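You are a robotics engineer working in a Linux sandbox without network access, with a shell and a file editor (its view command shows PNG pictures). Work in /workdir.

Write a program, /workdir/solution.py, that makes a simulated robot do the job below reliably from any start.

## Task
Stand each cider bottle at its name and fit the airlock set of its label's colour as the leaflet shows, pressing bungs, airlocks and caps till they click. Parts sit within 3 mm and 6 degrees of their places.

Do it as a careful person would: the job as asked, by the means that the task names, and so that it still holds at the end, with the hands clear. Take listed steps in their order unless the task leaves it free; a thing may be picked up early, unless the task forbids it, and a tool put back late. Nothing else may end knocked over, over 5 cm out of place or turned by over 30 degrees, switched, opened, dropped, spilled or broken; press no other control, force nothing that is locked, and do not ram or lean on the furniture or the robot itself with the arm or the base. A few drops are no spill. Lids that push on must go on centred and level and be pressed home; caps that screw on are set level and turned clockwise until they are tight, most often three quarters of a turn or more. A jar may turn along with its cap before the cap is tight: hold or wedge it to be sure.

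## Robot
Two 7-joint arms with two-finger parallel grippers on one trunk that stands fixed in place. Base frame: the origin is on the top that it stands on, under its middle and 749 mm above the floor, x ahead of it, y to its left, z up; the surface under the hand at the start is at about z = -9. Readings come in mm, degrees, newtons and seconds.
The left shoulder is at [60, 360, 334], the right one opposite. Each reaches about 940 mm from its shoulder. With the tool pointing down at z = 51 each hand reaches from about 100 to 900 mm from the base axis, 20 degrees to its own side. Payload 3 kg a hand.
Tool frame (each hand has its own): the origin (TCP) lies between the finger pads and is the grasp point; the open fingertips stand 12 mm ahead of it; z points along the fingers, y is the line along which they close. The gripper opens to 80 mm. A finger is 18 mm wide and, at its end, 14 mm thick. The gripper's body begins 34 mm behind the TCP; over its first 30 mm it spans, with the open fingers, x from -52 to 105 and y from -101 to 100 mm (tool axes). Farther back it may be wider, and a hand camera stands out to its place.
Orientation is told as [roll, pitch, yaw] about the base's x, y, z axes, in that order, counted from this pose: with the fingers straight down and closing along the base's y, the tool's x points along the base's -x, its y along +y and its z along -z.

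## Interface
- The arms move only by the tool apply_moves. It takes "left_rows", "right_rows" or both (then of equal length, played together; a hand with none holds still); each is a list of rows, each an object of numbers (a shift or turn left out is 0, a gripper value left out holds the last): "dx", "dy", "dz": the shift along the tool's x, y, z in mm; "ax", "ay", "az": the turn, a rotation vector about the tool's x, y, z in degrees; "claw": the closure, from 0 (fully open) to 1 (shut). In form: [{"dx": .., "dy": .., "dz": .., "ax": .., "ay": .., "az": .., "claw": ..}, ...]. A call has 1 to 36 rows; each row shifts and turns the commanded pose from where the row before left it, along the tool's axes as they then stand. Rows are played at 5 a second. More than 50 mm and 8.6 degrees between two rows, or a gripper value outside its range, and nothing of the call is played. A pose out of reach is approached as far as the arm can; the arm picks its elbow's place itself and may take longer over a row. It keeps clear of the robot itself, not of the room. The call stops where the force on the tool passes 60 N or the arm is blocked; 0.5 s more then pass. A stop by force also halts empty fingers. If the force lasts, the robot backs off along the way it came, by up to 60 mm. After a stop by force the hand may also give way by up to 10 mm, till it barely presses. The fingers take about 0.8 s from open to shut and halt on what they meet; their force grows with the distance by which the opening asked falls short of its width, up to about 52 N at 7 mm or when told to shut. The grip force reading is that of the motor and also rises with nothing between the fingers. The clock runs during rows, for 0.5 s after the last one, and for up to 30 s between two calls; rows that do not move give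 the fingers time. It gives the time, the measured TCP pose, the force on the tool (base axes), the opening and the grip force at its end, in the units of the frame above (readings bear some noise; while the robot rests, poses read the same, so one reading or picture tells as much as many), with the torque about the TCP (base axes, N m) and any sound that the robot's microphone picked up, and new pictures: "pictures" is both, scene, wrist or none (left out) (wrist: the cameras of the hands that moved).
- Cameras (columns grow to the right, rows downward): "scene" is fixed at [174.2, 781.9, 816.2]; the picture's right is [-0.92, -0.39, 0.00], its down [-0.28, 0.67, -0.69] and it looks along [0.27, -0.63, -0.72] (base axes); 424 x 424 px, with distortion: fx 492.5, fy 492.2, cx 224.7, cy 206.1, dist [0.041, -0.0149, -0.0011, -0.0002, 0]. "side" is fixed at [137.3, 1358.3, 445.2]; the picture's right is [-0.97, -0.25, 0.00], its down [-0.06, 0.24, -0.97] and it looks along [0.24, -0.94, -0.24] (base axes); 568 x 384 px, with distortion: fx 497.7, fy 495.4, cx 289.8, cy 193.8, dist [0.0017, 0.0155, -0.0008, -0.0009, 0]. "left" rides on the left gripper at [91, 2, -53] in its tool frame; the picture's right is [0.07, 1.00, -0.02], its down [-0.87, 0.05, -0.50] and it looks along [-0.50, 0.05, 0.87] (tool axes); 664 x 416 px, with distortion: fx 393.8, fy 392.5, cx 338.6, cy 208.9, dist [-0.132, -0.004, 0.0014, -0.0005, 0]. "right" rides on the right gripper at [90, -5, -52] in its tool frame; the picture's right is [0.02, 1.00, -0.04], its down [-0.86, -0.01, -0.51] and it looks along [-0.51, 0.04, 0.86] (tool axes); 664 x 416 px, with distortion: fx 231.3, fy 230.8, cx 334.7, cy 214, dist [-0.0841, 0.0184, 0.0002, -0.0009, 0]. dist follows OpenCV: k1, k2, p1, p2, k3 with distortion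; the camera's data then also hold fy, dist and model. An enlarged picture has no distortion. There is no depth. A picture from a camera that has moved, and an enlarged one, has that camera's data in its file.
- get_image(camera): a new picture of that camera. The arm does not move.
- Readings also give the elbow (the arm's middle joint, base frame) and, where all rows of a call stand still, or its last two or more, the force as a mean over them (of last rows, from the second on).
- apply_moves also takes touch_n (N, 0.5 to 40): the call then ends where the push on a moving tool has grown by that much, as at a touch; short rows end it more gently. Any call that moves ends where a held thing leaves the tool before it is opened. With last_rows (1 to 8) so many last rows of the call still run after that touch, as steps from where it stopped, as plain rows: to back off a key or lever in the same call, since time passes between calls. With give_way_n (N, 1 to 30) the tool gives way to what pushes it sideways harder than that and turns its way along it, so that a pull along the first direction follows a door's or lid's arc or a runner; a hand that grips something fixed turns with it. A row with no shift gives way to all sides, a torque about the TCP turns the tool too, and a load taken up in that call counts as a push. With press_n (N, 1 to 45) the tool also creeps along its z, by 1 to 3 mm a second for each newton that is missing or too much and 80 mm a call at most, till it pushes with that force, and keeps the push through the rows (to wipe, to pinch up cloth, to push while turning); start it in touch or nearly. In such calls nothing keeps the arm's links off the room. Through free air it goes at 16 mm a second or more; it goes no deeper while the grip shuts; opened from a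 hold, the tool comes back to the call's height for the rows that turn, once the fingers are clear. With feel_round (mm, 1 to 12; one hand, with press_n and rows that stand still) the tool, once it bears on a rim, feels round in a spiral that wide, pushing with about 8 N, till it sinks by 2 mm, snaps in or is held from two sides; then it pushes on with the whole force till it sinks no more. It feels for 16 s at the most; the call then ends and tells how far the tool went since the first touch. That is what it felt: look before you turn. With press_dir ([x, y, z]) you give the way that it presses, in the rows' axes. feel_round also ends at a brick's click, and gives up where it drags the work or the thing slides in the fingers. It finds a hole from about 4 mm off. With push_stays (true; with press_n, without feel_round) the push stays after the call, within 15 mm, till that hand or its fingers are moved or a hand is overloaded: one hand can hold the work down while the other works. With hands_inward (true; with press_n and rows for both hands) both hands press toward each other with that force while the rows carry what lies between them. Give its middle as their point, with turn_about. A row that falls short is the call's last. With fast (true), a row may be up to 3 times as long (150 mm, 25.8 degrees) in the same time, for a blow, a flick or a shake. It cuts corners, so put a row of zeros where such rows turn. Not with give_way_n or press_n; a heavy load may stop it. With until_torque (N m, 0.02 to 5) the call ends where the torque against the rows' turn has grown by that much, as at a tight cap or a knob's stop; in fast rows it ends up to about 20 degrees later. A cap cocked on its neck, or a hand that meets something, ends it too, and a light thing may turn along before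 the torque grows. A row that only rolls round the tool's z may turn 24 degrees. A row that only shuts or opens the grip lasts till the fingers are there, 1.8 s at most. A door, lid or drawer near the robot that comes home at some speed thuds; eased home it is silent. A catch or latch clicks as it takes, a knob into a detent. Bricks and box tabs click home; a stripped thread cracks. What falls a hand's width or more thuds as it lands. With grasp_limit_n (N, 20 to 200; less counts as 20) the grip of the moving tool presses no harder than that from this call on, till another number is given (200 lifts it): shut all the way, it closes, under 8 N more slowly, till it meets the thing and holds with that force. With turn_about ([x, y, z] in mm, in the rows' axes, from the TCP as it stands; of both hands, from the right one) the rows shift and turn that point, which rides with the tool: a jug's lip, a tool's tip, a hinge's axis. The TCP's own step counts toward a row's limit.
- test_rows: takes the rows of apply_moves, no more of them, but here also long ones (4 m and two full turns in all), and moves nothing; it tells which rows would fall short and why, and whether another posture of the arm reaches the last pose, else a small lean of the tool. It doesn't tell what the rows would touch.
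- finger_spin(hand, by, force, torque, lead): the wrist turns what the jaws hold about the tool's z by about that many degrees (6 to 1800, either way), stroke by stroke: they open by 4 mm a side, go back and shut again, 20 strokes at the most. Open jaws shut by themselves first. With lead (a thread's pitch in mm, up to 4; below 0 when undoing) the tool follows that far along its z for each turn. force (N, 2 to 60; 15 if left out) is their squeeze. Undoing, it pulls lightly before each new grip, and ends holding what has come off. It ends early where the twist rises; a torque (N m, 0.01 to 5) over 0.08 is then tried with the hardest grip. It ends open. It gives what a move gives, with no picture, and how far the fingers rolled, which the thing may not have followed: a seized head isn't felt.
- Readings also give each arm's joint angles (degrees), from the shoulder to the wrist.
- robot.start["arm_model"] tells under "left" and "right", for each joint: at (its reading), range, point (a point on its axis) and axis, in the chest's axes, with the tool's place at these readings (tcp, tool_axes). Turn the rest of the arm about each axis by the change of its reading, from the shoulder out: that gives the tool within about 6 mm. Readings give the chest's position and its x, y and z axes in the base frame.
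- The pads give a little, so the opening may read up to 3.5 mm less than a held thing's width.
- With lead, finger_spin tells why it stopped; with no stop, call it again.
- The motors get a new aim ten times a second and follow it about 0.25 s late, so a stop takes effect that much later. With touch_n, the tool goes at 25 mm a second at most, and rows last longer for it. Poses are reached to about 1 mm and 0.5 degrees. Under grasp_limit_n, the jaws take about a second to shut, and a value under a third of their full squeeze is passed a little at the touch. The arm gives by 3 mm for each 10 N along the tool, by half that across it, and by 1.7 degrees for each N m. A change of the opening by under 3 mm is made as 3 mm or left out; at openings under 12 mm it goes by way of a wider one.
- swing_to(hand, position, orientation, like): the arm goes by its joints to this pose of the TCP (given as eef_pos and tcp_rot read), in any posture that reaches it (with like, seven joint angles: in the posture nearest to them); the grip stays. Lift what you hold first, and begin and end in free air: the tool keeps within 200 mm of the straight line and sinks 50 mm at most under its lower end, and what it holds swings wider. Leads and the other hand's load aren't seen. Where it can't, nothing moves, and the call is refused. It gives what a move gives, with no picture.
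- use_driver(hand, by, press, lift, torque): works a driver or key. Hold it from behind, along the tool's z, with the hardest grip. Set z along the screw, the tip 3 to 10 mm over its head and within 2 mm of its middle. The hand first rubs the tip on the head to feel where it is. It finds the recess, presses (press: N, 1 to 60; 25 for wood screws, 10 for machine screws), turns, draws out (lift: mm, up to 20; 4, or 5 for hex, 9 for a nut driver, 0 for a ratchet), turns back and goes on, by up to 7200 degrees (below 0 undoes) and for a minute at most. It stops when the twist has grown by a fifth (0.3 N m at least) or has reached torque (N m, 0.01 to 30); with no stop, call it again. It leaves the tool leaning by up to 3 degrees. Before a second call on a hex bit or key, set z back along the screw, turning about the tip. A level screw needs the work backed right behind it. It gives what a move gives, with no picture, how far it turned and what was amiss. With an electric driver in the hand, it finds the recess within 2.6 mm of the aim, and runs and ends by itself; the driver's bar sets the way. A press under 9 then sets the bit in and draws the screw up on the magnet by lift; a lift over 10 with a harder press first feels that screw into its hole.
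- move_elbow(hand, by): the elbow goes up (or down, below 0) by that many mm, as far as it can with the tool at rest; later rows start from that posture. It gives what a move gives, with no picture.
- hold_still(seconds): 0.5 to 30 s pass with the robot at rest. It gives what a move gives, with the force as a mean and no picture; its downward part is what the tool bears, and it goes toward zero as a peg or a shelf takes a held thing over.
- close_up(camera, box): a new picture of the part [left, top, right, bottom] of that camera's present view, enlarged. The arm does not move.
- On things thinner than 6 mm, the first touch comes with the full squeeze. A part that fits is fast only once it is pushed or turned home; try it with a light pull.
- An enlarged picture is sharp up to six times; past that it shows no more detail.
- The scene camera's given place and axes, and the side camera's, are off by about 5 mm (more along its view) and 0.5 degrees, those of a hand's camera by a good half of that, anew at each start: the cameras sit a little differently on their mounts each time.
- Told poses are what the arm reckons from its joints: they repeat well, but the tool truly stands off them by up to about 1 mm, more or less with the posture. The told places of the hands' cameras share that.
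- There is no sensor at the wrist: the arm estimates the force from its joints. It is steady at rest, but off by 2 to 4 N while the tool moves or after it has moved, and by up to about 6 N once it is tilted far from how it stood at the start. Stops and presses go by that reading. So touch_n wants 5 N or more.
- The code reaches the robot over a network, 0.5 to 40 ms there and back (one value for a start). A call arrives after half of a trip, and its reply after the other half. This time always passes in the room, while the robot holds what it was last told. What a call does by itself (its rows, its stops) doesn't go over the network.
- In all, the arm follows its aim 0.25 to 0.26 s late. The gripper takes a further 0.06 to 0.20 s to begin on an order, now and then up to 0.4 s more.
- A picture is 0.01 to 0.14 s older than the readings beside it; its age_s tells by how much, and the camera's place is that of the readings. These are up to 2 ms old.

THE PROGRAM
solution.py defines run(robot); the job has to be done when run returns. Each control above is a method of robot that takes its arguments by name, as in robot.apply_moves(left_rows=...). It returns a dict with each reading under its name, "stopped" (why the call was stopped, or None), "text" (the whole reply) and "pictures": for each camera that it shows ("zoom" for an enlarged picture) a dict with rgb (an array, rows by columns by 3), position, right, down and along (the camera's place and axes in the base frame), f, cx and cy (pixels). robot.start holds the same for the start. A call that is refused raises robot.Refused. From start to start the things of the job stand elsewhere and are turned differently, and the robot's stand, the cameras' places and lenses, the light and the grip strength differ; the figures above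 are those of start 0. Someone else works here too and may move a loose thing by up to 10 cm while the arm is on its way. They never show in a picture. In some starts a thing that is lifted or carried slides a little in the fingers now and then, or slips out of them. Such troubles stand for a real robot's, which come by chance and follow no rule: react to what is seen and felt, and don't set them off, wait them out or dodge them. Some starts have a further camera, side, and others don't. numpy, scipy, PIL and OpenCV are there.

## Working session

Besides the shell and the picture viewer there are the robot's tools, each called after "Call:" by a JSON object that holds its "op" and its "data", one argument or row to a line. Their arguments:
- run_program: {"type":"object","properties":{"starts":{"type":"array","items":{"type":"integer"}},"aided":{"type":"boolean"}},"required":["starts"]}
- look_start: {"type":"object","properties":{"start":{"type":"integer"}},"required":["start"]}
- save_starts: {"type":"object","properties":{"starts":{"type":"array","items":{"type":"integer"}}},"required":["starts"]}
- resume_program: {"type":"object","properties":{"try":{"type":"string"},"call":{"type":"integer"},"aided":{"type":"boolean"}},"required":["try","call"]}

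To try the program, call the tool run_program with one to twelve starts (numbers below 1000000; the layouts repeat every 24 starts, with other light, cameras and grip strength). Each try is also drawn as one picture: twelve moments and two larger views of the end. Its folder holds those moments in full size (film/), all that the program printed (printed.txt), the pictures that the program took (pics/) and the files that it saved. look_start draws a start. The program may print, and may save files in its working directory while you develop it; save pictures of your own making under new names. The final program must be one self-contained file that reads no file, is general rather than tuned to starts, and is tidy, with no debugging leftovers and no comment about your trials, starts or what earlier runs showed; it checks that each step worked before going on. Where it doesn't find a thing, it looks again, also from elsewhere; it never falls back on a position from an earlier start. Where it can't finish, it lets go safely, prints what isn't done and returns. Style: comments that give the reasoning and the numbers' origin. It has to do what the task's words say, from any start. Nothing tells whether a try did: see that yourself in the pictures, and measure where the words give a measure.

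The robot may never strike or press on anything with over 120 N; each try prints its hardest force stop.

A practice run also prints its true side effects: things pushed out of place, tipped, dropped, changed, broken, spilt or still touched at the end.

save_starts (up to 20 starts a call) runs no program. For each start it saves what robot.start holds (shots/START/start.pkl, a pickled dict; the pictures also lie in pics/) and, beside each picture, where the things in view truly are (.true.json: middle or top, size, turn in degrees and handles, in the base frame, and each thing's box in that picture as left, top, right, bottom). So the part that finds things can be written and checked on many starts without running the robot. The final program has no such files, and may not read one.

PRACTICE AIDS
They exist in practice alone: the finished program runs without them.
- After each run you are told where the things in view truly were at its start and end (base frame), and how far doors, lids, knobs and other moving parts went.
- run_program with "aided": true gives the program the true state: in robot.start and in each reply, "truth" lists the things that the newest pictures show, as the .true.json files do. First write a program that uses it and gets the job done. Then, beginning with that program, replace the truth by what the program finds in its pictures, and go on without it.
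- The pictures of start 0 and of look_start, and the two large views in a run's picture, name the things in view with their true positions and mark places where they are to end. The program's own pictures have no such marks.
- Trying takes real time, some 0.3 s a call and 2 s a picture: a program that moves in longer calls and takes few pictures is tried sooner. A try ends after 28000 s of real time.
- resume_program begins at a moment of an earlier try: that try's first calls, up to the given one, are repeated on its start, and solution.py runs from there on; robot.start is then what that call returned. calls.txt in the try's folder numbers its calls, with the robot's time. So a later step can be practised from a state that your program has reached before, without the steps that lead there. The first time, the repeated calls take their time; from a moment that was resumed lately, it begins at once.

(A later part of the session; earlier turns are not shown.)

```bash
cd /workdir && cat src/70_plan.py src/80_job.py
```

```text
# ---------------------------------------------------------------------------------------------
# Choosing how to hold a part and from which side to come
# ---------------------------------------------------------------------------------------------

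HOVER = 50.0  # the hand comes straight down from this height, from which its camera sees the spot
PAD_MIDDLE, PAD_HALF = np.array([0, 0, 3.5]), np.array([9, 0, 8.5])  # the pads, in the tool's frame

# How far the fingers reach down from a part's top. They stay above the bottle's lip when they hold a
# bung by its flange, above the table with a cap, and let most of a bell hang down into its cup.
GRIP_DEPTHS = {"bottle": 19, "bung": 10, "airlock": 31, "bell": 9, "cap": 9.5}
SLANTS = (0, 15, 30, 45, 60)  # of the fingers against the part's axis; beyond these its seat is out of view
STEEP_SLANTS = (75, 90)  # for moving a lying part about on the table


def slanted(part, slants):
    """The part's axis in the tool's frame for each slant, to either side, with a cost for each."""
    for slant in sorted({*slants, *np.negative(slants)}):
        # A slant that brings the camera over the hand lets the fingers hide what is below them.
        yield turn(Y, slant) @ -UP, max(slant / 8, -slant / 6)


def grips(part, slants):
    """The ways of holding the part: (the part in the tool's frame, a cost)."""
    for axis, cost in slanted(part, slants):
        top = PAD_MIDDLE + axis * (GRIP_DEPTHS[part.kind] * part.scale - np.abs(axis) @ PAD_HALF)
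        yield replace(part, foot=top - axis * part.length, axis=axis), cost


def pushes(part):
    """The ways of setting the fingertips' lowest edge on the part's top: (the part in the tool's frame, a cost)."""
    for axis, cost in slanted(part, SLANTS[:-1]):
        yield replace(part, foot=PAD_MIDDLE - np.sign(axis) * PAD_HALF - axis * part.length, axis=axis), cost


def grip_width(held):
    middle = (PAD_MIDDLE - held.foot) @ held.axis
    return 2 * held.radius_at(middle + np.linspace(-8, 8, 9)).max()


@dataclass
class Station:
    """Where a hand works on a part, and its arm's posture while it hovers above that."""
    cost: float
    hand: Hand = None
    held: Part = None
    axes: np.ndarray = None
    posture: np.ndarray = None
    opening: float = 0.0


def find_station(hand, part, held, skip, opening=None):
    """The best of the poses all round the part's axis in which it lies in the hand as held does."""
    opening = grip_width(held) + 11 if opening is None else opening
    axes = frame_along(part.axis) @ turn(UP, np.arange(0, 360, 10.0)) @ frame_along(held.axis).T
    axes = axes[(np.abs(axes[:, 2, 1]) < 0.12) & (axes[:, 2, 2] < 0.05)]  # closing level, not from below
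    places = part.foot - axes @ held.foot
    centres, radii = hand_spheres(opening)
    spheres = places[:, None] + centres @ inverse(axes)
    gap = np.min([hand.room.gaps(spheres + rise * UP, radii, skip) for rise in (0, 12, 28, HOVER)], 0)
    gap[:, FINGER_SPHERES:] = np.minimum(gap, spheres[..., 2] - radii - hand.room.table)[:, FINGER_SPHERES:] - 2
    gap = gap.min(1)
    places, axes, gap = places[gap > 1], axes[gap > 1], gap[gap > 1]
    if not len(gap):
        return Station(np.inf)
    above, cost = hand.reach(places + HOVER * UP, axes)
    below = hand.arm.follow(hand.arm.follow(above, places + HOVER / 2 * UP, axes), places - 10 * UP, axes)
    possible = hand.arm.allowed(below, 4) & (below[:, 3] > 40) & (hand.arm_gaps(below, hand.other.parked) > 0)
    cost = np.where(possible, np.maximum(cost, hand.arm.awkwardness(below)) + 8 * np.exp(-gap / 5), np.inf)
    best = cost.argmin()
    return Station(cost[best], hand, held, axes[best], above[best], opening)


def ways_to_take(hands, part, slants, skip):
    """The stations from which the part can be taken, the best first."""
    stations = []
    for held, cost in grips(part, slants):
        for hand in hands:
            station = find_station(hand, part, held, skip)
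            stations.append(replace(station, cost=station.cost + cost))
    return sorted((station for station in stations if station.cost < np.inf), key=lambda station: station.cost)


def best_take(takes, goal, skip):
    """Of these stations, the one whose grip also serves best at the goal, with the cost of both ends."""
    best = Station(np.inf)
    for take in takes:
        if take.cost < best.cost:
            cost = take.cost + find_station(take.hand, goal, take.held, skip).cost
            best = min(best, replace(take, cost=cost), key=lambda station: station.cost)
    return best


def free_spots(room, part):
    """Places on the table where a part can wait, best first: roomy, and in easy reach of both hands."""
    spots = level_grid([(280, -400), (640, 400)], 40, room.table).reshape(-1, 3)
    rings = np.array([30, 70, 110])[:, None, None] * (turn(UP, np.arange(0, 360, 30.0)) @ X) + 15 * UP
    around = room.gaps(spots[:, None, None] + rings, 0.0, [part])
    costs = np.linalg.norm(spots[:, :2] - (430, 0), axis=1) / 15 - around.mean((1, 2))
    usable = (around[:, 0].min(1) > 30) & room.on_table(spots[:, None, None] + rings).all((1, 2))
    chosen = []
    for spot in spots[usable][np.argsort(costs[usable])]:
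        if all(np.linalg.norm(spot - other) > 100 for other in chosen):
            chosen.append(spot)
    return chosen


def waiting_poses(room, part):
    for spot in free_spots(room, part)[:6]:
        yield from resting_poses(part, spot, room, headings=8)


def plan_fetch(hands, part, goal, support):
    """The station from which to take the part, and where to set it down for a new grip if one grip won't do."""
    takes = ways_to_take(hands, part, SLANTS, [part])
    best, stopover = best_take(takes, goal, [part] + support), None
    takes += ways_to_take(hands, part, STEEP_SLANTS, [part]) if part.lying else []
    # Costs above 16 mean a joint near its limit or under 3 mm of room: a second grip is the lesser risk.
    if best.cost > 16:
        for pose in waiting_poses(hands[0].room, part):
            first = best_take(takes, pose, [part])
            if first.cost < best.cost - 2:
                second = best_take(ways_to_take(hands, pose, SLANTS, [part]), goal, [part] + support)
                if second.cost < best.cost - 2:
                    best, stopover = replace(first, cost=max(first.cost, second.cost)), pose
    if best.cost == np.inf:
        raise Trouble(f"no hand can get at the {part} and bring it to its place")
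    return best, stopover


def pose_for(part, held, axes):
    """The tool's pose, turned as little as can be from these axes, in which held comes to lie on part."""
    axis = axes @ held.axis
    axes = from_rotvec(unit(np.cross(axis, part.axis)) * angle_between(axis, part.axis)) @ axes
    return part.foot - axes @ held.foot, axes


# ---------------------------------------------------------------------------------------------
# The job
# ---------------------------------------------------------------------------------------------

STEPS = ("bottle", "bung", "airlock", "bell", "cap")  # in the leaflet's order
GRIP_FORCES = {"bottle": 200, "bung": 25, "airlock": 30, "bell": 20, "cap": 20}
PUSH_OPENINGS = {"bung": 0, "airlock": 16, "cap": 0}  # what clicks; the tips have to straddle the open cup
ATTEMPTS = 8


class Job:
    def __init__(self, robot):
        self.room = Room()
        self.hands = left, right = Hand("left", robot, self.room), Hand("right", robot, self.room)
        left.other, right.other = right, left
        self.setbacks = (Trouble, robot.Refused)
        self.wells = {}
        self.stacks = {colour: [] for colour in COLOURS}

    # ----- knowing where things are

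    def look_round(self):
        room = self.room
        for hand in self.hands:
            hand.move(np.append(hand.place[:2], 420), step=40)
            hand.open(0)
        points, views = survey(self.hands)
        room.map_table(points)
        room.caddy, _ = find_block(room, [picture for _, picture in views], CADDY_SIZE, 0.97)
        room.map_clutter(points)
        near = []
        for number in (1, 0):
            self.hands[number].other.park()
            near += [(number, picture) for picture in calibration_views(self.hands[number], room.caddy)]
        far = [view for view in views if nearest_views([view[1]], room.caddy.top)]
        room.caddy, errors, agreement = calibrate(room.caddy, near + far)
        note("calibrated", (room.caddy, errors, near), room.caddy, errors, agreement, len(near))
        room.table = room.caddy.at(-CADDY_SIZE * UP)[2]
        for hand, error in zip(self.hands, errors):
            hand.camera_error = error
        pictures = [picture.corrected(errors[number]) for number, picture in views]
        near = [picture.corrected(errors[number]) for number, picture in near]
        scale = room.caddy.scale
        room.rack, agreement = find_block(room, pictures, RACK_SIZE, scale)
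        note("rack", None, room.rack, agreement)
        found = {}
        for kinds in (("bottle",), PUSH_OPENINGS, ("bell",)):
            wanted = [Part(kind, "white" if kind == "bell" else colour, room.caddy.top, UP, scale)
                      for kind in kinds for colour in COLOURS]
            room.parts += wanted
            found |= find_parts(room, pictures, wanted, WORKPLACE, 0.15)
        note("found", room.parts, [round(float(found.get(part, 0)), 2) for part in room.parts])
        room.map_clutter(points)
        self.wells = read_names(self.hands, room.caddy, near)
        for part in room.parts:
            if found.get(part, 0) < 0.45:
                with suppress(*self.setbacks):
                    self.search(part)

    def search(self, part):
        """Look for a part: from three sides round where it was last seen, then all over the table."""
        part.state = "missing"
        last = np.append(part.middle[:2], self.room.table)
        elsewhere = level_grid([(130, -520), (650, 520)], 260, self.room.table).reshape(-1, 3)
        elsewhere = sorted(elsewhere, key=lambda spot: np.linalg.norm(spot - last))
        pictures = []
        for number, spot in enumerate(3 * [last] + elsewhere):
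            ways = offsets((330, 420), (22, 36), 180 + 120 * number + np.arange(-60, 61, 30))
            with suppress(Trouble):
                pictures.append(look_from(self.hands, spot, ways).look(spot + np.outer((-160, 160), X + Y)))
                corners = spot[:2] + [[-200], [200]]
                found = find_parts(self.room, pictures[-3:], [part], corners, 0.6 if part.kind == "bell" else 0.4)
                note("search", (pictures[-1], part), str(part), list(found.values()), part.middle)
                if found:
                    return
        raise Trouble(f"the {part} is nowhere to be seen")

    def sight(self, hand, part):
        """Measure a resting part from close by; gives whether it is there."""
        picture = hand.look(part.surroundings(12))
        pose = best_match([part], [picture], 9)[1] if part.state == "loose" else part
        pose, agreement = fit_part(pose, [picture], np.diag([3, 3, 0.4]), 5 * UP[None])
        score = contrast(pose, [picture])[0]
        note("measure", (picture, part, pose), str(part), pose.middle - part.middle, round(score, 2), round(agreement, 2))
        there = agreement > 0.35 and (score > 0.25 or part.state == "fitted")
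        if there:
            part.foot, part.axis = pose.foot, pose.axis
        return there

    def sight_caddy(self, hand):
        caddy, agreement = fit_block(self.room.caddy, [picture := hand.look()], (5, 3, 2))
        note("caddy", (picture, caddy), caddy.top - self.room.caddy.top, round(agreement, 2))
        return agreement > 0.3

    def sight_load(self, hand):
        """Measure how the part lies in the fingers."""
        if hand.opening < 10:
            raise Trouble(f"the {hand.load} is not in the fingers")
        squash = Y * max(1 - (hand.opening + 0.7) / grip_width(hand.load), 0) * (hand.load.kind != "bottle")
        expected = replace(hand.load, squash=squash).carried(hand.place, hand.axes)
        picture = hand.look(expected.surroundings(10))
        pose, agreement = fit_part(expected, [picture], np.diag([1, 0.6, 2]) @ hand.axes.T, 3 * hand.axes[None, :, 1])
        note("load", (picture, expected, pose, hand.place, hand.axes, hand.opening), str(pose), (pose.middle - expected.middle) @ hand.axes, round(angle_between(pose.axis, expected.axis), 1), round(agreement, 2))
        if agreement > 0.5:
            hand.load = pose.seen_from(hand.place, hand.axes)

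    def seat(self, part, colour):
        """The part as it is to end up."""
        below = self.support(colour)
        mouth = below.top if below else self.room.caddy.at(self.wells[colour] * WELL_PITCH * X)
        return replace(part, foot=mouth - SUNK[part.kind] * part.scale * UP, axis=UP)

    def support(self, colour):
        """The part that takes the next one; None while that is the caddy."""
        return next((part for part in self.stacks[colour][::-1] if part.kind != "bell"), None)

    def release_pose(self, part, colour):
        """Where the hand lets the part go: at its seat, but the fingers cannot follow a bell into the cup."""
        seat = self.seat(part, colour)
        if part.kind == "bell":
            seat.foot = seat.foot + UP * ((SUNK["bell"] + GRIP_DEPTHS["bell"]) * part.scale - part.length + 2)
        return seat

    # ----- handling

    def hover(self, station):
        if station.cost == np.inf:
            raise Trouble("the hand has no room there")
        hand = station.hand
        hand.other.park()
        if not hand.load:
            hand.open(station.opening)
        hand.swing(station.posture)
        hand.rest()
        return hand

    def take(self, part, station):
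        hand = self.hover(station)
        if not self.sight(hand, part):
            part.state = "missing"
            raise Trouble(f"the {part} is not where it was")
        place, axes = pose_for(part, station.held, station.axes)
        hand.move(place + HOVER * UP, axes)
        hand.move(place, axes, step=8, touch_n=12)
        if hand.place[2] > place[2] + 2:
            part.state = "missing"
            raise Trouble(f"the hand met something on its way down to the {part}")
        hand.play([{"claw": 1}], grasp_limit_n=GRIP_FORCES[part.kind])
        part.state = "held"
        load = part.seen_from(hand.place, hand.axes)
        hand.load = replace(load, foot=load.foot * (1, 0, 1), axis=unit(load.axis * (1, 0, 1)))  # centred by the jaws
        hand.rise(HOVER)
        if hand.opening < 10:
            raise Trouble(f"the {part} is not in the fingers")

    def let_go(self, hand, part, pose, state):
        hand.open(grip_width(hand.load) + 11)
        hand.load = None
        part.foot, part.axis, part.state = pose.foot, pose.axis, state
        hand.rise(HOVER)

    def set_down(self, hand, part, pose):
        station = find_station(hand, pose, hand.load, [])
        self.hover(station)
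        self.sight_load(hand)
        place, axes = pose_for(pose, hand.load, station.axes)
        hand.move(place + 15 * UP, axes, step=10)
        hand.move(place - 3 * UP, axes, step=2, touch_n=6)
        self.let_go(hand, part, pose, "loose")

    def fetch(self, part, colour):
        for _ in range(3):
            station, stopover = plan_fetch(self.hands, part, self.release_pose(part, colour), self.stacks[colour])
            note("plan", None, str(part), station.hand.name, round(station.cost, 1), round(np.degrees(np.arcsin(-station.held.axis[0]))), stopover and stopover.middle)
            self.take(part, station)
            if not stopover:
                return
            self.set_down(station.hand, part, stopover)

    def insert(self, hand, part, colour):
        support = self.support(colour)
        station = find_station(hand, self.release_pose(part, colour), hand.load, self.stacks[colour])
        self.hover(station)
        self.sight_load(hand)
        if not (self.sight(hand, support) if support else self.sight_caddy(hand)):
            note("SEAT NOT SEEN", None)
        place, axes = pose_for(self.release_pose(part, colour), hand.load, station.axes)
        hand.heard = ""
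        hand.move(place + (min(SUNK[part.kind], 24) + 6) * UP, axes, step=8)
        hand.move(place - 5 * UP * (part.kind != "bell"), axes, step=3, touch_n=8)
        note("touch", None, hand.place - place)
        if hand.place[2] > place[2] + 4:
            hand.play([{}] * 5, press_n=12, feel_round=4, press_dir=(-UP @ hand.axes).tolist())
            note("FELT", None, hand.place - place)
        if part.kind in PUSH_OPENINGS:
            part.clicked = hand.press()
        self.let_go(hand, part, self.seat(part, colour), "fitted")
        self.stacks[colour].append(part)
        hand.rest()
        self.sight(hand, part)
        note("done", None, str(part), hand.heard)

    def press_home(self, part, colour):
        stations = [(find_station(hand, part, held, self.stacks[colour], PUSH_OPENINGS[part.kind]), cost)
                    for held, cost in pushes(part) for hand in self.hands]
        station, _ = min(stations, key=lambda pair: pair[0].cost + pair[1])
        hand = self.hover(station)
        self.sight(hand, part)
        place, axes = pose_for(part, station.held, station.axes)
        hand.heard = ""
        hand.move(place + 12 * UP, axes, step=10)
        hand.move(place - 5 * UP, axes, step=3, touch_n=8)
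        note("top touch", None, hand.place - place)
        part.clicked = hand.press()
        hand.rise(HOVER)

    def back_off(self, part):
        for hand in self.hands:
            if hand.load and hand.opening < 10:
                part.foot, part.state, hand.load = hand.place, "missing", None
            if hand.travel_gaps(hand.posture[None])[0] < 15:
                hand.rise(HOVER)

    def install(self, part, colour):
        """Each pass goes on from the state that the part is in."""
        for _ in range(3):
            try:
                if part.state == "missing":
                    self.search(part)
                if part.state == "loose":
                    self.fetch(part, colour)
                if part.state == "held":
                    self.insert(next(hand for hand in self.hands if hand.load), part, colour)
                if part.kind in PUSH_OPENINGS and not part.clicked:
                    self.press_home(part, colour)
                return
            except self.setbacks as setback:
                note("TROUBLE", None, setback)
                self.back_off(part)

    def work(self):
        self.look_round()
        for done, kind in enumerate(STEPS):
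            # The middle one first: the outer ones can still be reached from the caddy's ends.
            for colour in sorted(COLOURS, key=lambda colour: abs(self.wells[colour])):
                if len(self.stacks[colour]) == done:
                    self.install(next(part for part in self.room.parts if part.kind == kind
                                      and part.colour in (colour, "white") and part.state != "fitted"), colour)
        for hand in self.hands:
            hand.park()


def run(robot):
    Job(robot).work()
```

```bash
cd /workdir && cat dev/common.py dev/log.py tools/build.py tools/sm.sh tools/lg.sh tools/show.py tools/dry.py tools/dat.py dev/snap.py; ls runs | tail -20; ls shots
```

```text
import pickle,time,builtins,os
LOG=open('log.txt','w')
def print(*a): builtins.print(*a,file=LOG,flush=True)
np.set_printoptions(precision=1,suppress=True,linewidth=200)
def pack(p):
    d=dict(p.__dict__);d['rgb']=cv2.imencode('.png',d['rgb'])[1];d['hidden']=cv2.imencode('.png',d['hidden'].astype(np.uint8))[1];return d
COL={'apple':'green','pear':'yellow','cherry':'red'}
def truth_parts(th,s):
    parts=[]
    for t in th:
        n=t['name'];w=n.split()
        if n.endswith('cider bottle'): kind,col='bottle',COL[w[0]]
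        elif w[-1] in('bung','cap','airlock'): kind,col=w[-1],w[0]
        elif w[-1]=='bell': kind,col='bell','white'
        else: continue
        ax=turn(UP,t['yaw'])@turn(Y,-t.get('tilt',0))@UP
        p=Part(kind,col,np.zeros(3),ax,s);p.foot=np.array(t['centre'])-ax*p.length/2;parts.append(p)
    return parts
NOTES=[];STATE={'n':0,'truth':[]}
def small(x):
    if isinstance(x,Picture): return ('Picture',pack(x))
    if isinstance(x,Part): return ('Part',dict(x.__dict__))
    if isinstance(x,Block): return ('Block',dict(x.__dict__))
    if isinstance(x,(tuple,list)): return [small(v) for v in x]
    return x
def note(tag,data,*text):
    extra=''
    if tag in('measure','load') and STATE['truth']:
        p=data[2];c=[q for q in truth_parts(STATE['truth'],p.scale) if str(q)==str(p)]
        if c:
            q=min(c,key=lambda q:np.linalg.norm(q.middle-p.middle));extra=f'| err {p.middle-q.middle} prior {data[1].middle-q.middle} tilt {angle_between(q.axis,UP)-angle_between(data[1].axis,UP):.0f}'
    print(f'#{len(NOTES)}',tag,*text,extra);NOTES.append((tag,small(data),STATE['truth']))
_call=Hand.call
def call(h,c,**k):
    try: r=_call(h,c,**k);STATE['n']+=1
    except h.robot.Refused as e:
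        print('  REFUSED',STATE['n'],c,str(e)[:60],np.round(k.get('position',0)));raise
    if 'truth' in r: STATE['truth']=r['truth']
    if c=='apply_moves' or r.get('stopped') or r.get('heard'):
        st=(r.get('stopped') or '').replace('; the commanded pose is now the measured one','').replace('the force on the tool changed by as much as was asked','TOUCH').split('; the commanded')[0]
        print('   ',STATE['n'],c[:5],h.name[0],r['t'],h.place,'F',h.force,'w',h.opening,st,r.get('heard',''))
    return r
Hand.call=call
_survey=survey
def survey(hands):
    points,views=_survey(hands);note('survey',(points[::2].astype(np.float16),views));return points,views
_run=run
def run(robot):
    STATE['truth']=robot.start.get('truth',[]);note('start',None)
    try: _run(robot)
    finally: pickle.dump(NOTES,open('notes.pkl','wb'));print('cpu',time.process_time())
import glob,sys
s=''.join(open(f).read() for f in sorted(glob.glob('/workdir/src/*.py')))
s=s.rstrip('\n')+'\n'
open('/workdir/tools/sol.py','w').write(s)
for f in sys.argv[1:]: s+='\n\n'+open(f).read()
open('/workdir/solution.py','w').write(s)
compile(s,'solution.py','exec')
#!/bin/bash
# one line per part, plus anything unusual
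for r in "$@"; do echo "== $r"; tools/lg.sh $r | awk '
/ calibrated /{match($0,/scale=[0-9.]+/);printf "%s ",substr($0,RSTART,11)}
/ found /{$1="";print}
/ plan /{printf "%s-%s %s%s/%s%s ",substr($3,1,1),$4,substr($5,1,1),$6,$7,($8=="None"?"":"*")}
/^#[0-9]+ touch /{printf "dz%s ",$5}
/ done /{printf "%s; ",$5}
/REFUSED/{n++;next}
/TROUBLE|FELT|SEAT|search|top touch|blocked|thud|MOVED|left the|leaves|SLID|REPORT|passed/{printf "\n  %s\n",substr($0,1,170)}
END{printf "\n  refused %d\n",n}' | grep -v '^$'; done
#!/bin/bash
sed -e 's/np.float64(\([^)]*\))/\1/g; s/array(\(\[[^]]*\]\))/\1/g; s/  */ /g; s/\[ /[/g; s/\. / /g; s/\.\]/]/g; s/\.,/,/g; s/stopped in row/row/; s/ (\(left\|right\) hand):/:/' runs/$1/log.txt
import sys;sys.path.insert(0,'/workdir/tools')
from dat import *
ims=[];N=None
for a in sys.argv[1:]:
    if 'start' in a: run=a;N=notes(run);continue
    tag,d,tr=N[int(a)];d=big(d);pic=d[0];T=[t for t in d[1:3] if isinstance(t,(Part,Block))][-1:]
    im=pic.rgb[:,:,::-1].copy();im[pic.hidden]=im[pic.hidden]*(1,.8,.8)
    for t in T:
        P=t.outline(pic.position)[0];P=P[pic.depth(P)>20]
        for u in pic.project(P): cv2.circle(im,(int(u[0]*4),int(u[1]*4)),5,(255,0,255),-1,cv2.LINE_AA,2)
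    ims.append(label(im,f'{run[4:]} {a} {tag}'))
sheet(ims,3,size=(500,400))
import sys;sys.path.insert(0,'tools')
from dat import *
import json,glob
class Rb: pass
def load(s):
    r=Rb();r.start=pickle.load(open(f'shots/{s}/start.pkl','rb'));th={}
    for f in glob.glob(f'shots/{s}/pics/*.true.json'):
        d=json.load(open(f));d=d if isinstance(d,list) else d.get('things',d)
        for t in d: th[(t['name'],tuple(t.get('centre',())))]=t
    room=Room();room.unseen=[];room.caddy,room.parts,other=truth_things(list(th.values()));room.table=room.caddy.top[2]-32*room.caddy.scale
    room.tabletop=np.ones((185,313),bool)
    for t in other:
        if 'rack' in t['name'] or 'holder' in t['name']: room.rack=Block(RACK_SIZE,np.array(t['centre'])+15*room.caddy.scale*UP,t['yaw'],room.caddy.scale)
    L=Hand('left',r,room);R=Hand('right',r,room);L.other=R;R.other=L
    return room,L,R,other
if __name__=='__main__':
  for s in map(int,sys.argv[1:]):
    room,L,R,other=load(s);C=room.caddy;k=C.scale;t=time.time();res=[];stack={i:[] for i in range(3)}
    for kind,z in(('bottle',4),('bung',140),('airlock',146),('bell',206),('cap',220)):
        for i,col in ((1,'yellow'),(0,'green'),(2,'red')):
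            ps=[p for p in room.parts if p.kind==kind and p.state=='loose' and (p.colour==col or kind=='bell')]
            if not ps: res.append('--');continue
            p=ps[0];g=replace(p,foot=C.at(((i-1)*100,0,z-32)),axis=UP)
            try:
                st,so=plan_fetch((L,R),p,g,stack[i]);res.append(f'{st.hand.name[0]}{st.cost:.0f}/{np.degrees(np.arcsin(-st.held.axis[0])):.0f}'+'*'*bool(so))
            except Trouble:
                res.append('INF');print('  ',s,p,p.middle.round(),p.axis,'goal',g.foot.round(),len(ways_to_take((L,R),p,SLANTS+STEEP_SLANTS,[p])),len(ways_to_take((L,R),g,SLANTS,[p]+stack[i])))
            p.foot,p.axis,p.state=g.foot-(30*UP if kind=='bell' else 0),UP,'fitted';stack[i].append(p)
    print(s,f'{time.time()-t:.0f}s',' '.join(res))
import sys,pickle,time;sys.path.insert(0,'/workdir/tools')
from sol import *
def unpack(d):
    d=dict(d);d['rgb']=cv2.imdecode(d['rgb'],1);d['hidden']=cv2.imdecode(d['hidden'],0)>0;return Picture(**d)
COL={'apple':'green','pear':'yellow','cherry':'red'}
def truth_things(th):
    parts=[];caddy=None;other=[]
    C=[t for t in th if 'caddy' in t['name']][0];s=C['size'][0]/300
    caddy=Block(CADDY_SIZE,np.array(C['centre'])+16*s*UP,C['yaw'],s)
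    for t in th:
        n=t['name'];w=n.split()
        if n.endswith('cider bottle'): kind,col='bottle',COL[w[0]]
        elif w[-1] in('bung','cap','airlock'): kind,col=w[-1],w[0]
        elif w[-1]=='bell': kind,col='bell','white'
        else:
            if 'caddy' not in n: other.append(t)
            continue
        ax=turn(UP,t['yaw'])@turn(Y,-t.get('tilt',0))@UP
        p=Part(kind,col,np.zeros(3),ax,s,'loose');p.foot=np.array(t['centre'])-ax*p.length/2;parts.append(p)
    return caddy,parts,other
def hmap(P,cell=5):
    H=np.full((1100//cell,1700//cell),-99.)
    i=((1000-P[:,0])/cell).astype(int);j=((850-P[:,1])/cell).astype(int);k=(i>=0)&(i<H.shape[0])&(j>=0)&(j<H.shape[1])&(P[:,2]>-60)
    np.maximum.at(H,(i[k],j[k]),P[k,2]);im=cv2.applyColorMap(np.clip((H+30)/400*255,0,255).astype(np.uint8),cv2.COLORMAP_TURBO);im[H<-90]=0;return im
def draw(pic,things,k=1,col=(255,0,255),im=None,**kw):
    if im is None: im=cv2.resize(pic.rgb[:,:,::-1],None,fx=k,fy=k,interpolation=cv2.INTER_CUBIC if k>1 else cv2.INTER_AREA)
    for t in things:
        P=t.outline(pic.position,**kw)[0];P=P[pic.depth(P)>20]
        for u in (pic.project(P)+.5)*k-.5:
            if 0<=u[0]<im.shape[1]-1 and 0<=u[1]<im.shape[0]-1: im[int(round(u[1])),int(round(u[0]))]=col
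    return im
def sheet(ims,n,out='view/a.png',size=None):
    if size: ims=[cv2.resize(i,None,fx=min(size[0]/i.shape[1],size[1]/i.shape[0]),fy=min(size[0]/i.shape[1],size[1]/i.shape[0]),interpolation=cv2.INTER_AREA) for i in ims]
    h=max(i.shape[0] for i in ims);w=max(i.shape[1] for i in ims);R=(len(ims)+n-1)//n
    M=np.zeros((R*h,n*w,3),np.uint8)
    for i,im in enumerate(ims): M[i//n*h:i//n*h+im.shape[0],i%n*w:i%n*w+im.shape[1]]=im
    cv2.imwrite(out,M)
def big(x):
    if isinstance(x,(tuple,list)):
        if len(x)==2 and isinstance(x[0],str):
            if x[0]=='Picture': return unpack(x[1])
            if x[0]=='Part': return Part(**{k:v for k,v in x[1].items() if k in Part.__dataclass_fields__})
            if x[0]=='Block': return Block(**{**x[1],'size':CADDY_SIZE if x[1]['size'][0]>250 else RACK_SIZE})
        return [big(v) for v in x]
    return x
def notes(run): return pickle.load(open(f'/workdir/runs/{run}/notes.pkl','rb'))
def label(im,t): im=np.ascontiguousarray(im);cv2.putText(im,t,(4,22),0,0.8,(255,0,255),2);return im
np.set_printoptions(precision=2,suppress=True,linewidth=200)
def run(robot):
    import pickle
    robot.start["pictures"]={n:robot.get_image(camera=n)["pictures"][n] for n in("left","right")}
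    J=Job(robot);h=min(J.hands,key=lambda h:h.place[2])
    ims=[]
    for cam in('scene','side'):
        try: p=Picture.of(robot.get_image(camera=cam)['pictures'][cam])
        except Exception as e: continue
        for c,r in((h.place-h.axes[:,2]*150,230),(h.place-h.axes[:,2]*40,120)):
            u=p.project(c);k=r*p.focal[0]/p.depth(c);u=np.clip(u,k,p.size-k)
            z=Picture.of(robot.close_up(camera=cam,box=[int(v) for v in(*(u-k),*(u+k))])['pictures']['zoom'])
            im=np.ascontiguousarray(z.rgb[:,:,::-1]);C,R=h.body()
            if r>200:
                for cc,rr in zip(C[-24:],R[-24:]): cv2.circle(im,tuple(int(v) for v in z.project(cc)),int(rr*z.focal[0]/z.depth(cc)),(255,0,255),1)
            ims.append(cv2.resize(im,(420,420)))
    ims.append(cv2.resize(h.look().rgb[:,:,::-1],(840,420)))
    cv2.imwrite('/workdir/view/snap_%d.png'%robot.start['t'],np.vstack([np.hstack(ims[:3]),np.hstack(ims[3:])]) if len(ims)==5 else np.hstack(ims))
    print(h.name,h.place,h.posture,h.axes.round(2).tolist())
009_start3
009_start5
009_start6
010_start0
011_start0
012_start0
012_start1
012_start2
012_start5
013_start0
013_start3
013_start9
014_start3
015_start3
016_start3
017_start3
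018_start13
018_start3
018_start9
019_start9
0
1
10
11
12
13
14
15
16
17
18
19
2
20
21
22
23
3
5
6
7
8
9
```

```bash
cd /workdir && ls runs/018_start13 runs/018_start13/film; tools/sm.sh 018_start3 018_start9 018_start13; cat runs/018_start13/printed.txt | head -30
```

```text
runs/018_start13:
calls.txt
film
film.png
log.txt
notes.pkl
pics
printed.txt
solution.py

runs/018_start13/film:
00_0s.png
01_23s.png
02_53s.png
03_75s.png
04_97s.png
05_123s.png
06_179s.png
07_224s.png
08_278s.png
09_345s.png
10_452s.png
11_546s.png
== 018_start3
scale=0.947  found [0.86, 0.77, 0.61, 0.95, 0.82, 0.95, 0.71, 0.59, 0.91, 0.83, 0.88, 0.96, 0.98, 0.96, 0.86]
y-bottle l2.7/0 dz0.5] ; g-bottle l6.1/30 dz0.4] ; r-bottle r3.0/15 dz-0.5] ; y-bung r0.6/0 dz1.4] snap; g-bung l5.9/30 dz1.9] snap; r-bung l0.9/0 dz2 snap; y-airlock r7.1/45 dz-0.1] snap; g-airlock l9.4/60 dz0.1] snap; r-airlock l16.4/90* r-airlock l7.9/60 dz0.3] snap; w-bell r1.0/0 dz-0.7] ; w-bell l4.1/15 dz0.6] ; w-bell r3.6/0 dz-0.6] ; y-cap l3.3/15 
  #95 TROUBLE the yellow cap is not where it was 
  #96 search yellow cap [0.9457667019098551] [267.8 -380.5 1.9] 
y-cap l5.2/-15 dz2.2] snap; g-cap l4.0/15 dz2.8] snap; r-cap l0.9/0 dz1.8] snap; 
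  refused 0
== 018_start9
scale=0.952  found [0.84, 0.68, 0.67, 0.93, 0.81, 0.65, 0.67, 0.64, 0.35, 0.87, 0.69, 0.76, 0.98, 0.96, 0.79]
  #8 search red airlock [0.4602331545706616] [362 -212.2 42.2] 
y-bottle r0.5/0 dz0.7] ; g-bottle r3.6/15 dz0.7] ; r-bottle l3.8/15 dz0.3] ; y-bung l1.5/0 dz1.9] snap; g-bung r3.1/0 dz0.3] snap; r-bung r0.9/0 dz2.1] snap; y-airlock l9.2/60 dz0.1] snap; g-airlock r8.3/60 dz0.9] snap; r-airlock l0.6/0 dz2 snap; w-bell r2.9/15 dz0.4] ; w-bell r0.9/0 dz0.1] ; w-bell r3.9/0 dz1.2] ; y-cap l2.6/15 dz1.1] ; 
  #101 top touch [0.5 0.2 1.2] 
g-cap l3.0/0 dz1 ; 
  #110 top touch [0.1 -0.2 1 ] 
r-cap l6.6/-30  510 swing_to it found no way there; nothing moved [35 -207 61]
 511 swing_to it found no way there; nothing moved [35 -207 61]
  #112 TROUBLE the arm did not get where it was sent 
r-cap l6.6/-30  513 swing_to it found no way there; nothing moved [35 -207 61]
  #114 TROUBLE the arm did not get where it was sent 
r-cap l6.6/-30  515 swing_to it found no way there; nothing moved [35 -207 61]
  #116 TROUBLE the arm did not get where it was sent 
  refused 0
== 018_start13
scale=0.976  found [0.8, 0.89, 0.6, 0.98, 0.77, 0.92, 0.69, 0.72, 0.34, 0.93, 0.81, 0.98, 0.97, 0.96, 0.91]
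  #6 search red airlock [0.5479141822679636] [441.1 -86.3 46.9] 
y-bottle r2.3/0 dz-0.6] ; g-bottle r8.7/45  168 swing_to it found no way there; nothing moved [347 335 588]
 169 swing_to it found no way there; nothing moved [347 335 588]
  #18 SEAT NOT SEEN 
dz0.4] ; r-bottle l5.3/30 dz0.5] ; y-bung l6.2/15 dz1.8] snap; g-bung r2.7/15 dz1.6] snap; r-bung l1.4/0 dz1.6] snap; 
  #50 TROUBLE no hand can get at the yellow airlock and bring it to its place 
  #51 TROUBLE no hand can get at the yellow airlock and bring it to its place 
  #52 TROUBLE no hand can get at the yellow airlock and bring it to its place 
g-airlock r7.8/45 dz-0.2] snap; r-airlock l1.1/0 dz0.6] snap; w-bell r3.3/15 dz-0.3] ; w-bell l1.0/0 dz0.1] ; g-cap l7.4/-30 dz0.1] snap; r-cap l1.1/0 dz0.6] snap; 
  refused 0
```

```bash
cd /workdir && tools/lg.sh 018_start3 | grep -n -A45 "plan green cap" | cut -c1-170 | head -70
```

```text
273:#104 plan green cap left 4.0 15 None 
274- 466 apply l 609.3 [283 84.2 260.6] F [0.2 2.1 0.5] w 48.9 
275-#105 measure green cap [0.9 -1 0 ] 0.92 0.99 | err [0.2 -1.2 -0 ] prior [-0.8 -0.3 -0.1] tilt 0
276- 471 apply l 614.7 [197.6 -229.4 62.4] F [-0.6 3.6 2.7] w 48.9 
277- 472 apply l 617.3 [198.5 -230.3 13.1] F [-0.3 2.5 1.8] w 48.9 
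278- 473 apply l 618.6 [198.4 -230.1 12.8] F [-0.1 2.9 2.5] w 36.5 
279- 474 apply l 620.1 [198.6 -231 63.6] F [-1 1.5 0.2] w 36.5 
280-#106 load green cap [0.4 0.4 -0.8] 0.4 1.0 | err [-0.3 -0.2 0.8] prior [-0.7 0.4 0.2] tilt -0
281-#107 measure green airlock [-0.6 0.1 -0.3] 0.39 0.69 | err [1.6 -0.2 -0.5] prior [2.2 -0.3 -0.1] tilt 0
282- 480 apply l 627.0 [288.3 179.9 238.8] F [1 2 0.1] w 36.5 
283- 481 apply l 628.8 [287.8 180 226.1] F [-1.4 1.5 2.3] w 36.5 row 7: TOUCH 
284-#108 touch [-0.4 0.1 2.8] 
285- 482 apply l 629.6 [288.3 179.6 226 ] F [-2.2 1.9 9.3] w 36.5 
286- 483 apply l 630.3 [289 179.1 225.9] F [-3.7 2 18 ] w 36.5 
287- 484 apply l 631.0 [290.3 178.6 225.1] F [-3.3 3 24.7] w 36.5 
288- 485 apply l 631.8 [290.1 178.4 224.8] F [-3.6 3.4 30 ] w 36.5 
289- 486 apply l 632.5 [290.3 178.5 220.4] F [-2.8 2.9 27.6] w 36.5 snap
290- 487 apply l 633.4 [289.3 179.3 220.4] F [-0.4 1.4 9.5] w 36.4 
291- 488 apply l 634.8 [289.3 179.5 220.4] F [0.8 1.2 1.1] w 48.4 
292- 489 apply l 636.3 [288 180.3 268.6] F [-0.6 2.6 1.8] w 48.4 
293-#109 measure green cap [-2.6 1.1 0.4] 0.89 1.0 | err [-2 0.9 -0.5] prior [0.6 -0.2 -0.8] tilt 0
294-#110 done green cap snap 
295-#111 plan red cap left 0.9 0 None 
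296- 492 apply l 638.5 [288 180.3 268.3] F [-0.4 2.5 1.9] w 48.4 
297-#112 measure red cap [1.3 -0.7 0.1] 0.96 0.99 | err [0.8 0.3 0 ] prior [-0.5 1 -0.1] tilt 0
298- 497 apply l 647.5 [286.4 -240.8 60.5] F [-0.1 0.9 1.1] w 48.4 
299- 498 apply l 650.0 [287.8 -241.1 10.7] F [-0.7 2.4 1.7] w 48.4 
300- 499 apply l 651.4 [287.6 -241.2 10.9] F [-0.5 2.7 1.4] w 36.3 
301- 500 apply l 652.9 [287.6 -241.1 60.9] F [-1.3 2.2 2.6] w 36.3 
302-#113 load red cap [0.6 0.6 -0.4] 0.7 1.0 | err [0.6 -0.5 -0 ] prior [-0.2 -0.3 -0.4] tilt -0
303-#114 measure red airlock [1.6 -0.2 -0 ] 0.34 0.82 | err [0.3 -0.2 0.3] prior [-1.3 -0 0.3] tilt 0
304- 505 apply l 660.3 [278.5 -9.2 238 ] F [-1.8 1 1.8] w 36.3 
305- 506 apply l 662.4 [279.3 -9.8 224.2] F [-2.6 1.8 1.4] w 36.3 row 7: TOUCH 
306-#115 touch [0.6 -0.4 1.8] 
307- 507 apply l 663.1 [279 -9.7 224 ] F [-2.4 1.9 6.5] w 36.3 
308- 508 apply l 663.8 [279.2 -9.8 223.9] F [-2.7 2.1 13.2] w 36.3 
309- 509 apply l 664.6 [279.7 -10.7 223.5] F [-2.6 4.2 20.2] w 36.3 
310- 510 apply l 665.3 [279.8 -11 223.2] F [-3.3 4.1 26.8] w 36.3 
311- 511 apply l 666.0 [279.8 -11 219.7] F [-2.3 3.8 26.1] w 36.4 snap
312- 512 apply l 667.0 [279.2 -9.9 219.4] F [-0.5 0.8 10.5] w 36.3 
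313- 513 apply l 667.7 [278.9 -10 219.5] F [1 0.7 5.7] w 36.3 
314- 514 apply l 669.0 [278.9 -9.9 219.4] F [0.8 1 0.8] w 48.3 
315- 515 apply l 670.6 [278.9 -9.7 267.1] F [0.3 0.8 -0.1] w 48.3 
316-#116 measure red cap [-0.6 -0.7 0 ] 0.97 1.0 | err [-0.3 -0.9 -0.1] prior [0.3 -0.2 -0.1] tilt 0
317-#117 done red cap snap 
318-cpu 40.671650275
```

View /workdir/runs/018_start3/film.png

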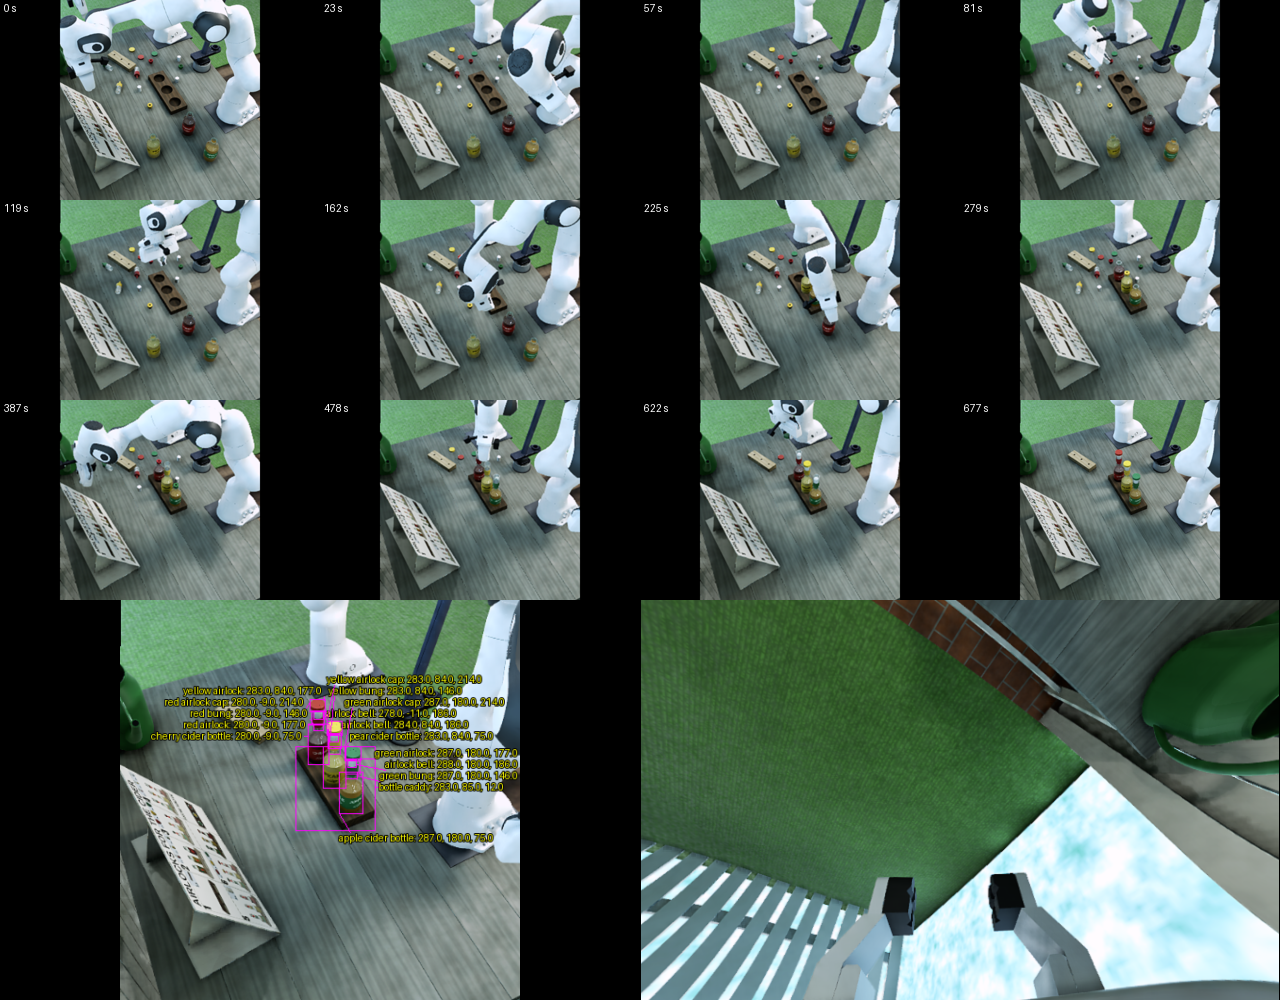

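```bash
cd /workdir && for r in 018_start3 018_start9 018_start13; do tools/lg.sh $r | grep -E "^#[0-9]+ (measure|load|done|caddy|plan)" | awk '{ if($2=="plan"){n=0; printf "\n"} else if($2=="done"){} else if($2=="caddy"){printf "caddy %s | ", $0} else {split($0,a,"|"); m=split(a[1],b," "); printf "%s %s%s %s/%s | ", substr($2,1,1), substr($3,1,1),$4,b[m-1],b[m]} }'; done | cut -c1-200
```

```text
m ybottle 0.94/0.87 | l ybottle 0.3/0.89 | caddy #9 caddy [0.2 0.1 0.1] 0.8  | m ybottle 0.34/0.75 | 
m gbottle 0.92/0.84 | l gbottle 0.4/0.82 | caddy #16 caddy [0.3 0.2 0.1] 0.5  | m gbottle 0.55/0.71 | 
m rbottle 0.53/0.88 | l rbottle 0.3/0.82 | caddy #23 caddy [-0.6 -0.7 -0.2] 0.5  | m rbottle 0.37/0.67 | 
m ybung 0.95/0.94 | l ybung 0.8/0.98 | m ybottle 0.2/0.89 | m ybung 0.87/1.0 | 
m gbung 0.98/1.0 | l gbung 0.5/0.84 | m gbottle 0.48/0.75 | m gbung 0.98/1.0 | 
m rbung 0.98/0.98 | l rbung 0.7/0.99 | m rbottle 0.27/0.8 | m rbung 0.95/1.0 | 
m yairlock 0.94/0.95 | l yairlock 2.4/0.81 | m ybung 0.98/1.0 | m yairlock 0.44/0.73 | 
m gairlock 0.95/0.85 | l gairlock 0.1/0.61 | m gbung 0.87/1.0 | m gairlock 0.47/0.63 | 
m rairlock 0.96/0.94 | l rairlock 0.5/0.83 | 
m rairlock 0.97/0.92 | l rairlock 0.8/0.79 | m rbung 0.98/1.0 | m rairlock 0.52/0.72 | 
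m wbell 0.83/1.0 | l wbell 1.1/0.98 | m yairlock 0.42/0.59 | m wbell 0.86/1.0 | 
m wbell 0.85/1.0 | l wbell 0.8/0.98 | m gairlock 0.4/0.66 | m wbell 0.84/1.0 | 
m wbell 0.99/1.0 | l wbell 3.7/0.95 | m rairlock 0.35/0.9 | m wbell 0.97/1.0 | 
m ycap -0.0/0.14 | 
m ycap 0.98/1.0 | l ycap 1.1/0.98 | m yairlock 0.23/0.81 | m ycap 0.98/1.0 | 
m gcap 0.92/0.99 | l gcap 0.4/1.0 | m gairlock 0.39/0.69 | m gcap 0.89/1.0 | 
m rcap 0.96/0.99 | l rcap 0.7/1.0 | m rairlock 0.34/0.82 | m rcap 0.97/1.0 | 
m ybottle 0.86/0.87 | l ybottle 0.1/0.85 | caddy #12 caddy [-0 0.3 -0.1] 0.69  | m ybottle 0.15/0.91 | 
m gbottle 0.91/0.78 | l gbottle 0.4/0.82 | caddy #19 caddy [-1.2 0.6 -0.1] 0.58  | m gbottle 0.26/0.66 | 
m rbottle 0.59/0.75 | l rbottle 0.7/0.77 | caddy #26 caddy [0.4 -0.3 -0.3] 0.49  | m rbottle 0.14/0.65 | 
m ybung 0.98/0.98 | l ybung 1.3/0.94 | m ybottle 0.19/0.83 | m ybung 0.98/1.0 | 
m gbung 0.98/0.98 | l gbung 0.4/0.97 | m gbottle 0.33/0.82 | m gbung 0.97/0.99 | 
m rbung 0.98/0.98 | l rbung 0.9/1.0 | m rbottle 0.09/0.86 | m rbung 0.96/1.0 | 
m yairlock 0.98/0.86 | l yairlock 0.1/0.65 | m ybung 0.98/1.0 | m yairlock 0.47/0.84 | 
m gairlock 0.96/0.87 | l gairlock 0.5/0.8 | m gbung 0.97/1.0 | m gairlock 0.44/0.82 | 
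m rairlock 0.44/0.78 | l rairlock 0.7/0.78 | m rbung 0.9/1.0 | m rairlock 0.34/0.77 | 
m wbell 0.97/1.0 | l wbell 0.4/0.94 | m yairlock 0.47/0.83 | m wbell 0.72/0.99 | 
m wbell 0.92/1.0 | l wbell 3.1/0.88 | m gairlock 0.46/0.78 | m wbell 0.91/1.0 | 
m wbell 0.89/1.0 | l wbell 2.9/0.98 | m rairlock 0.47/0.64 | m wbell 0.83/1.0 | 
m ycap 0.94/1.0 | l ycap 0.1/1.0 | m yairlock 0.43/0.75 | m ycap 0.95/0.99 | m ycap 0.96/1.0 | 
m gcap 0.96/0.96 | l gcap 1.4/1.0 | m gairlock 0.35/0.74 | m gcap 0.84/1.0 | m gcap 0.98/1.0 | 



m ybottle 0.73/0.86 | l ybottle 0.7/0.83 | caddy #10 caddy [0.1 0.2 -0.2] 0.72  | m ybottle 0.27/0.87 | 
m gbottle 0.7/0.71 | l gbottle 1.7/0.69 | caddy #17 caddy [0.1 0.4 0 ] 0.22  | m gbottle 0.59/0.77 | 
m rbottle 0.6/0.78 | l rbottle 0.0/0.85 | caddy #25 caddy [-0.2 -0.1 0 ] 0.4  | m rbottle 0.19/0.71 | 
m ybung 0.98/1.0 | l ybung 0.3/0.99 | m ybottle 0.27/0.78 | m ybung 0.94/1.0 | 
m gbung 0.98/0.97 | l gbung 0.3/1.0 | m gbottle 0.43/0.8 | m gbung 0.98/1.0 | 
m rbung 0.98/0.98 | l rbung 0.5/1.0 | m rbottle 0.21/0.81 | m rbung 0.96/1.0 | 
m gairlock 0.94/0.93 | l gairlock 1.8/0.78 | m gbung 0.97/1.0 | m gairlock 0.44/0.85 | 
m rairlock 0.43/0.78 | l rairlock 0.6/0.91 | m rbung 0.97/1.0 | m rairlock 0.31/0.93 | 
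m wbell 0.72/1.0 | l wbell 0.1/0.93 | m gairlock 0.51/0.71 | m wbell 0.48/0.97 | 
m wbell 0.92/1.0 | l wbell 0.8/1.0 | m rairlock 0.43/0.82 | m wbell 0.76/0.86 | 
m gcap 0.98/0.99 | l gcap 2.0/0.97 | m gairlock 0.26/0.69 | m gcap 0.9/0.97 | 
m rcap 0.97/1.0 | l rcap 0.1/0.91 | m rairlock 0.32/0.86 | m rcap 0.91/1.0 | 
```

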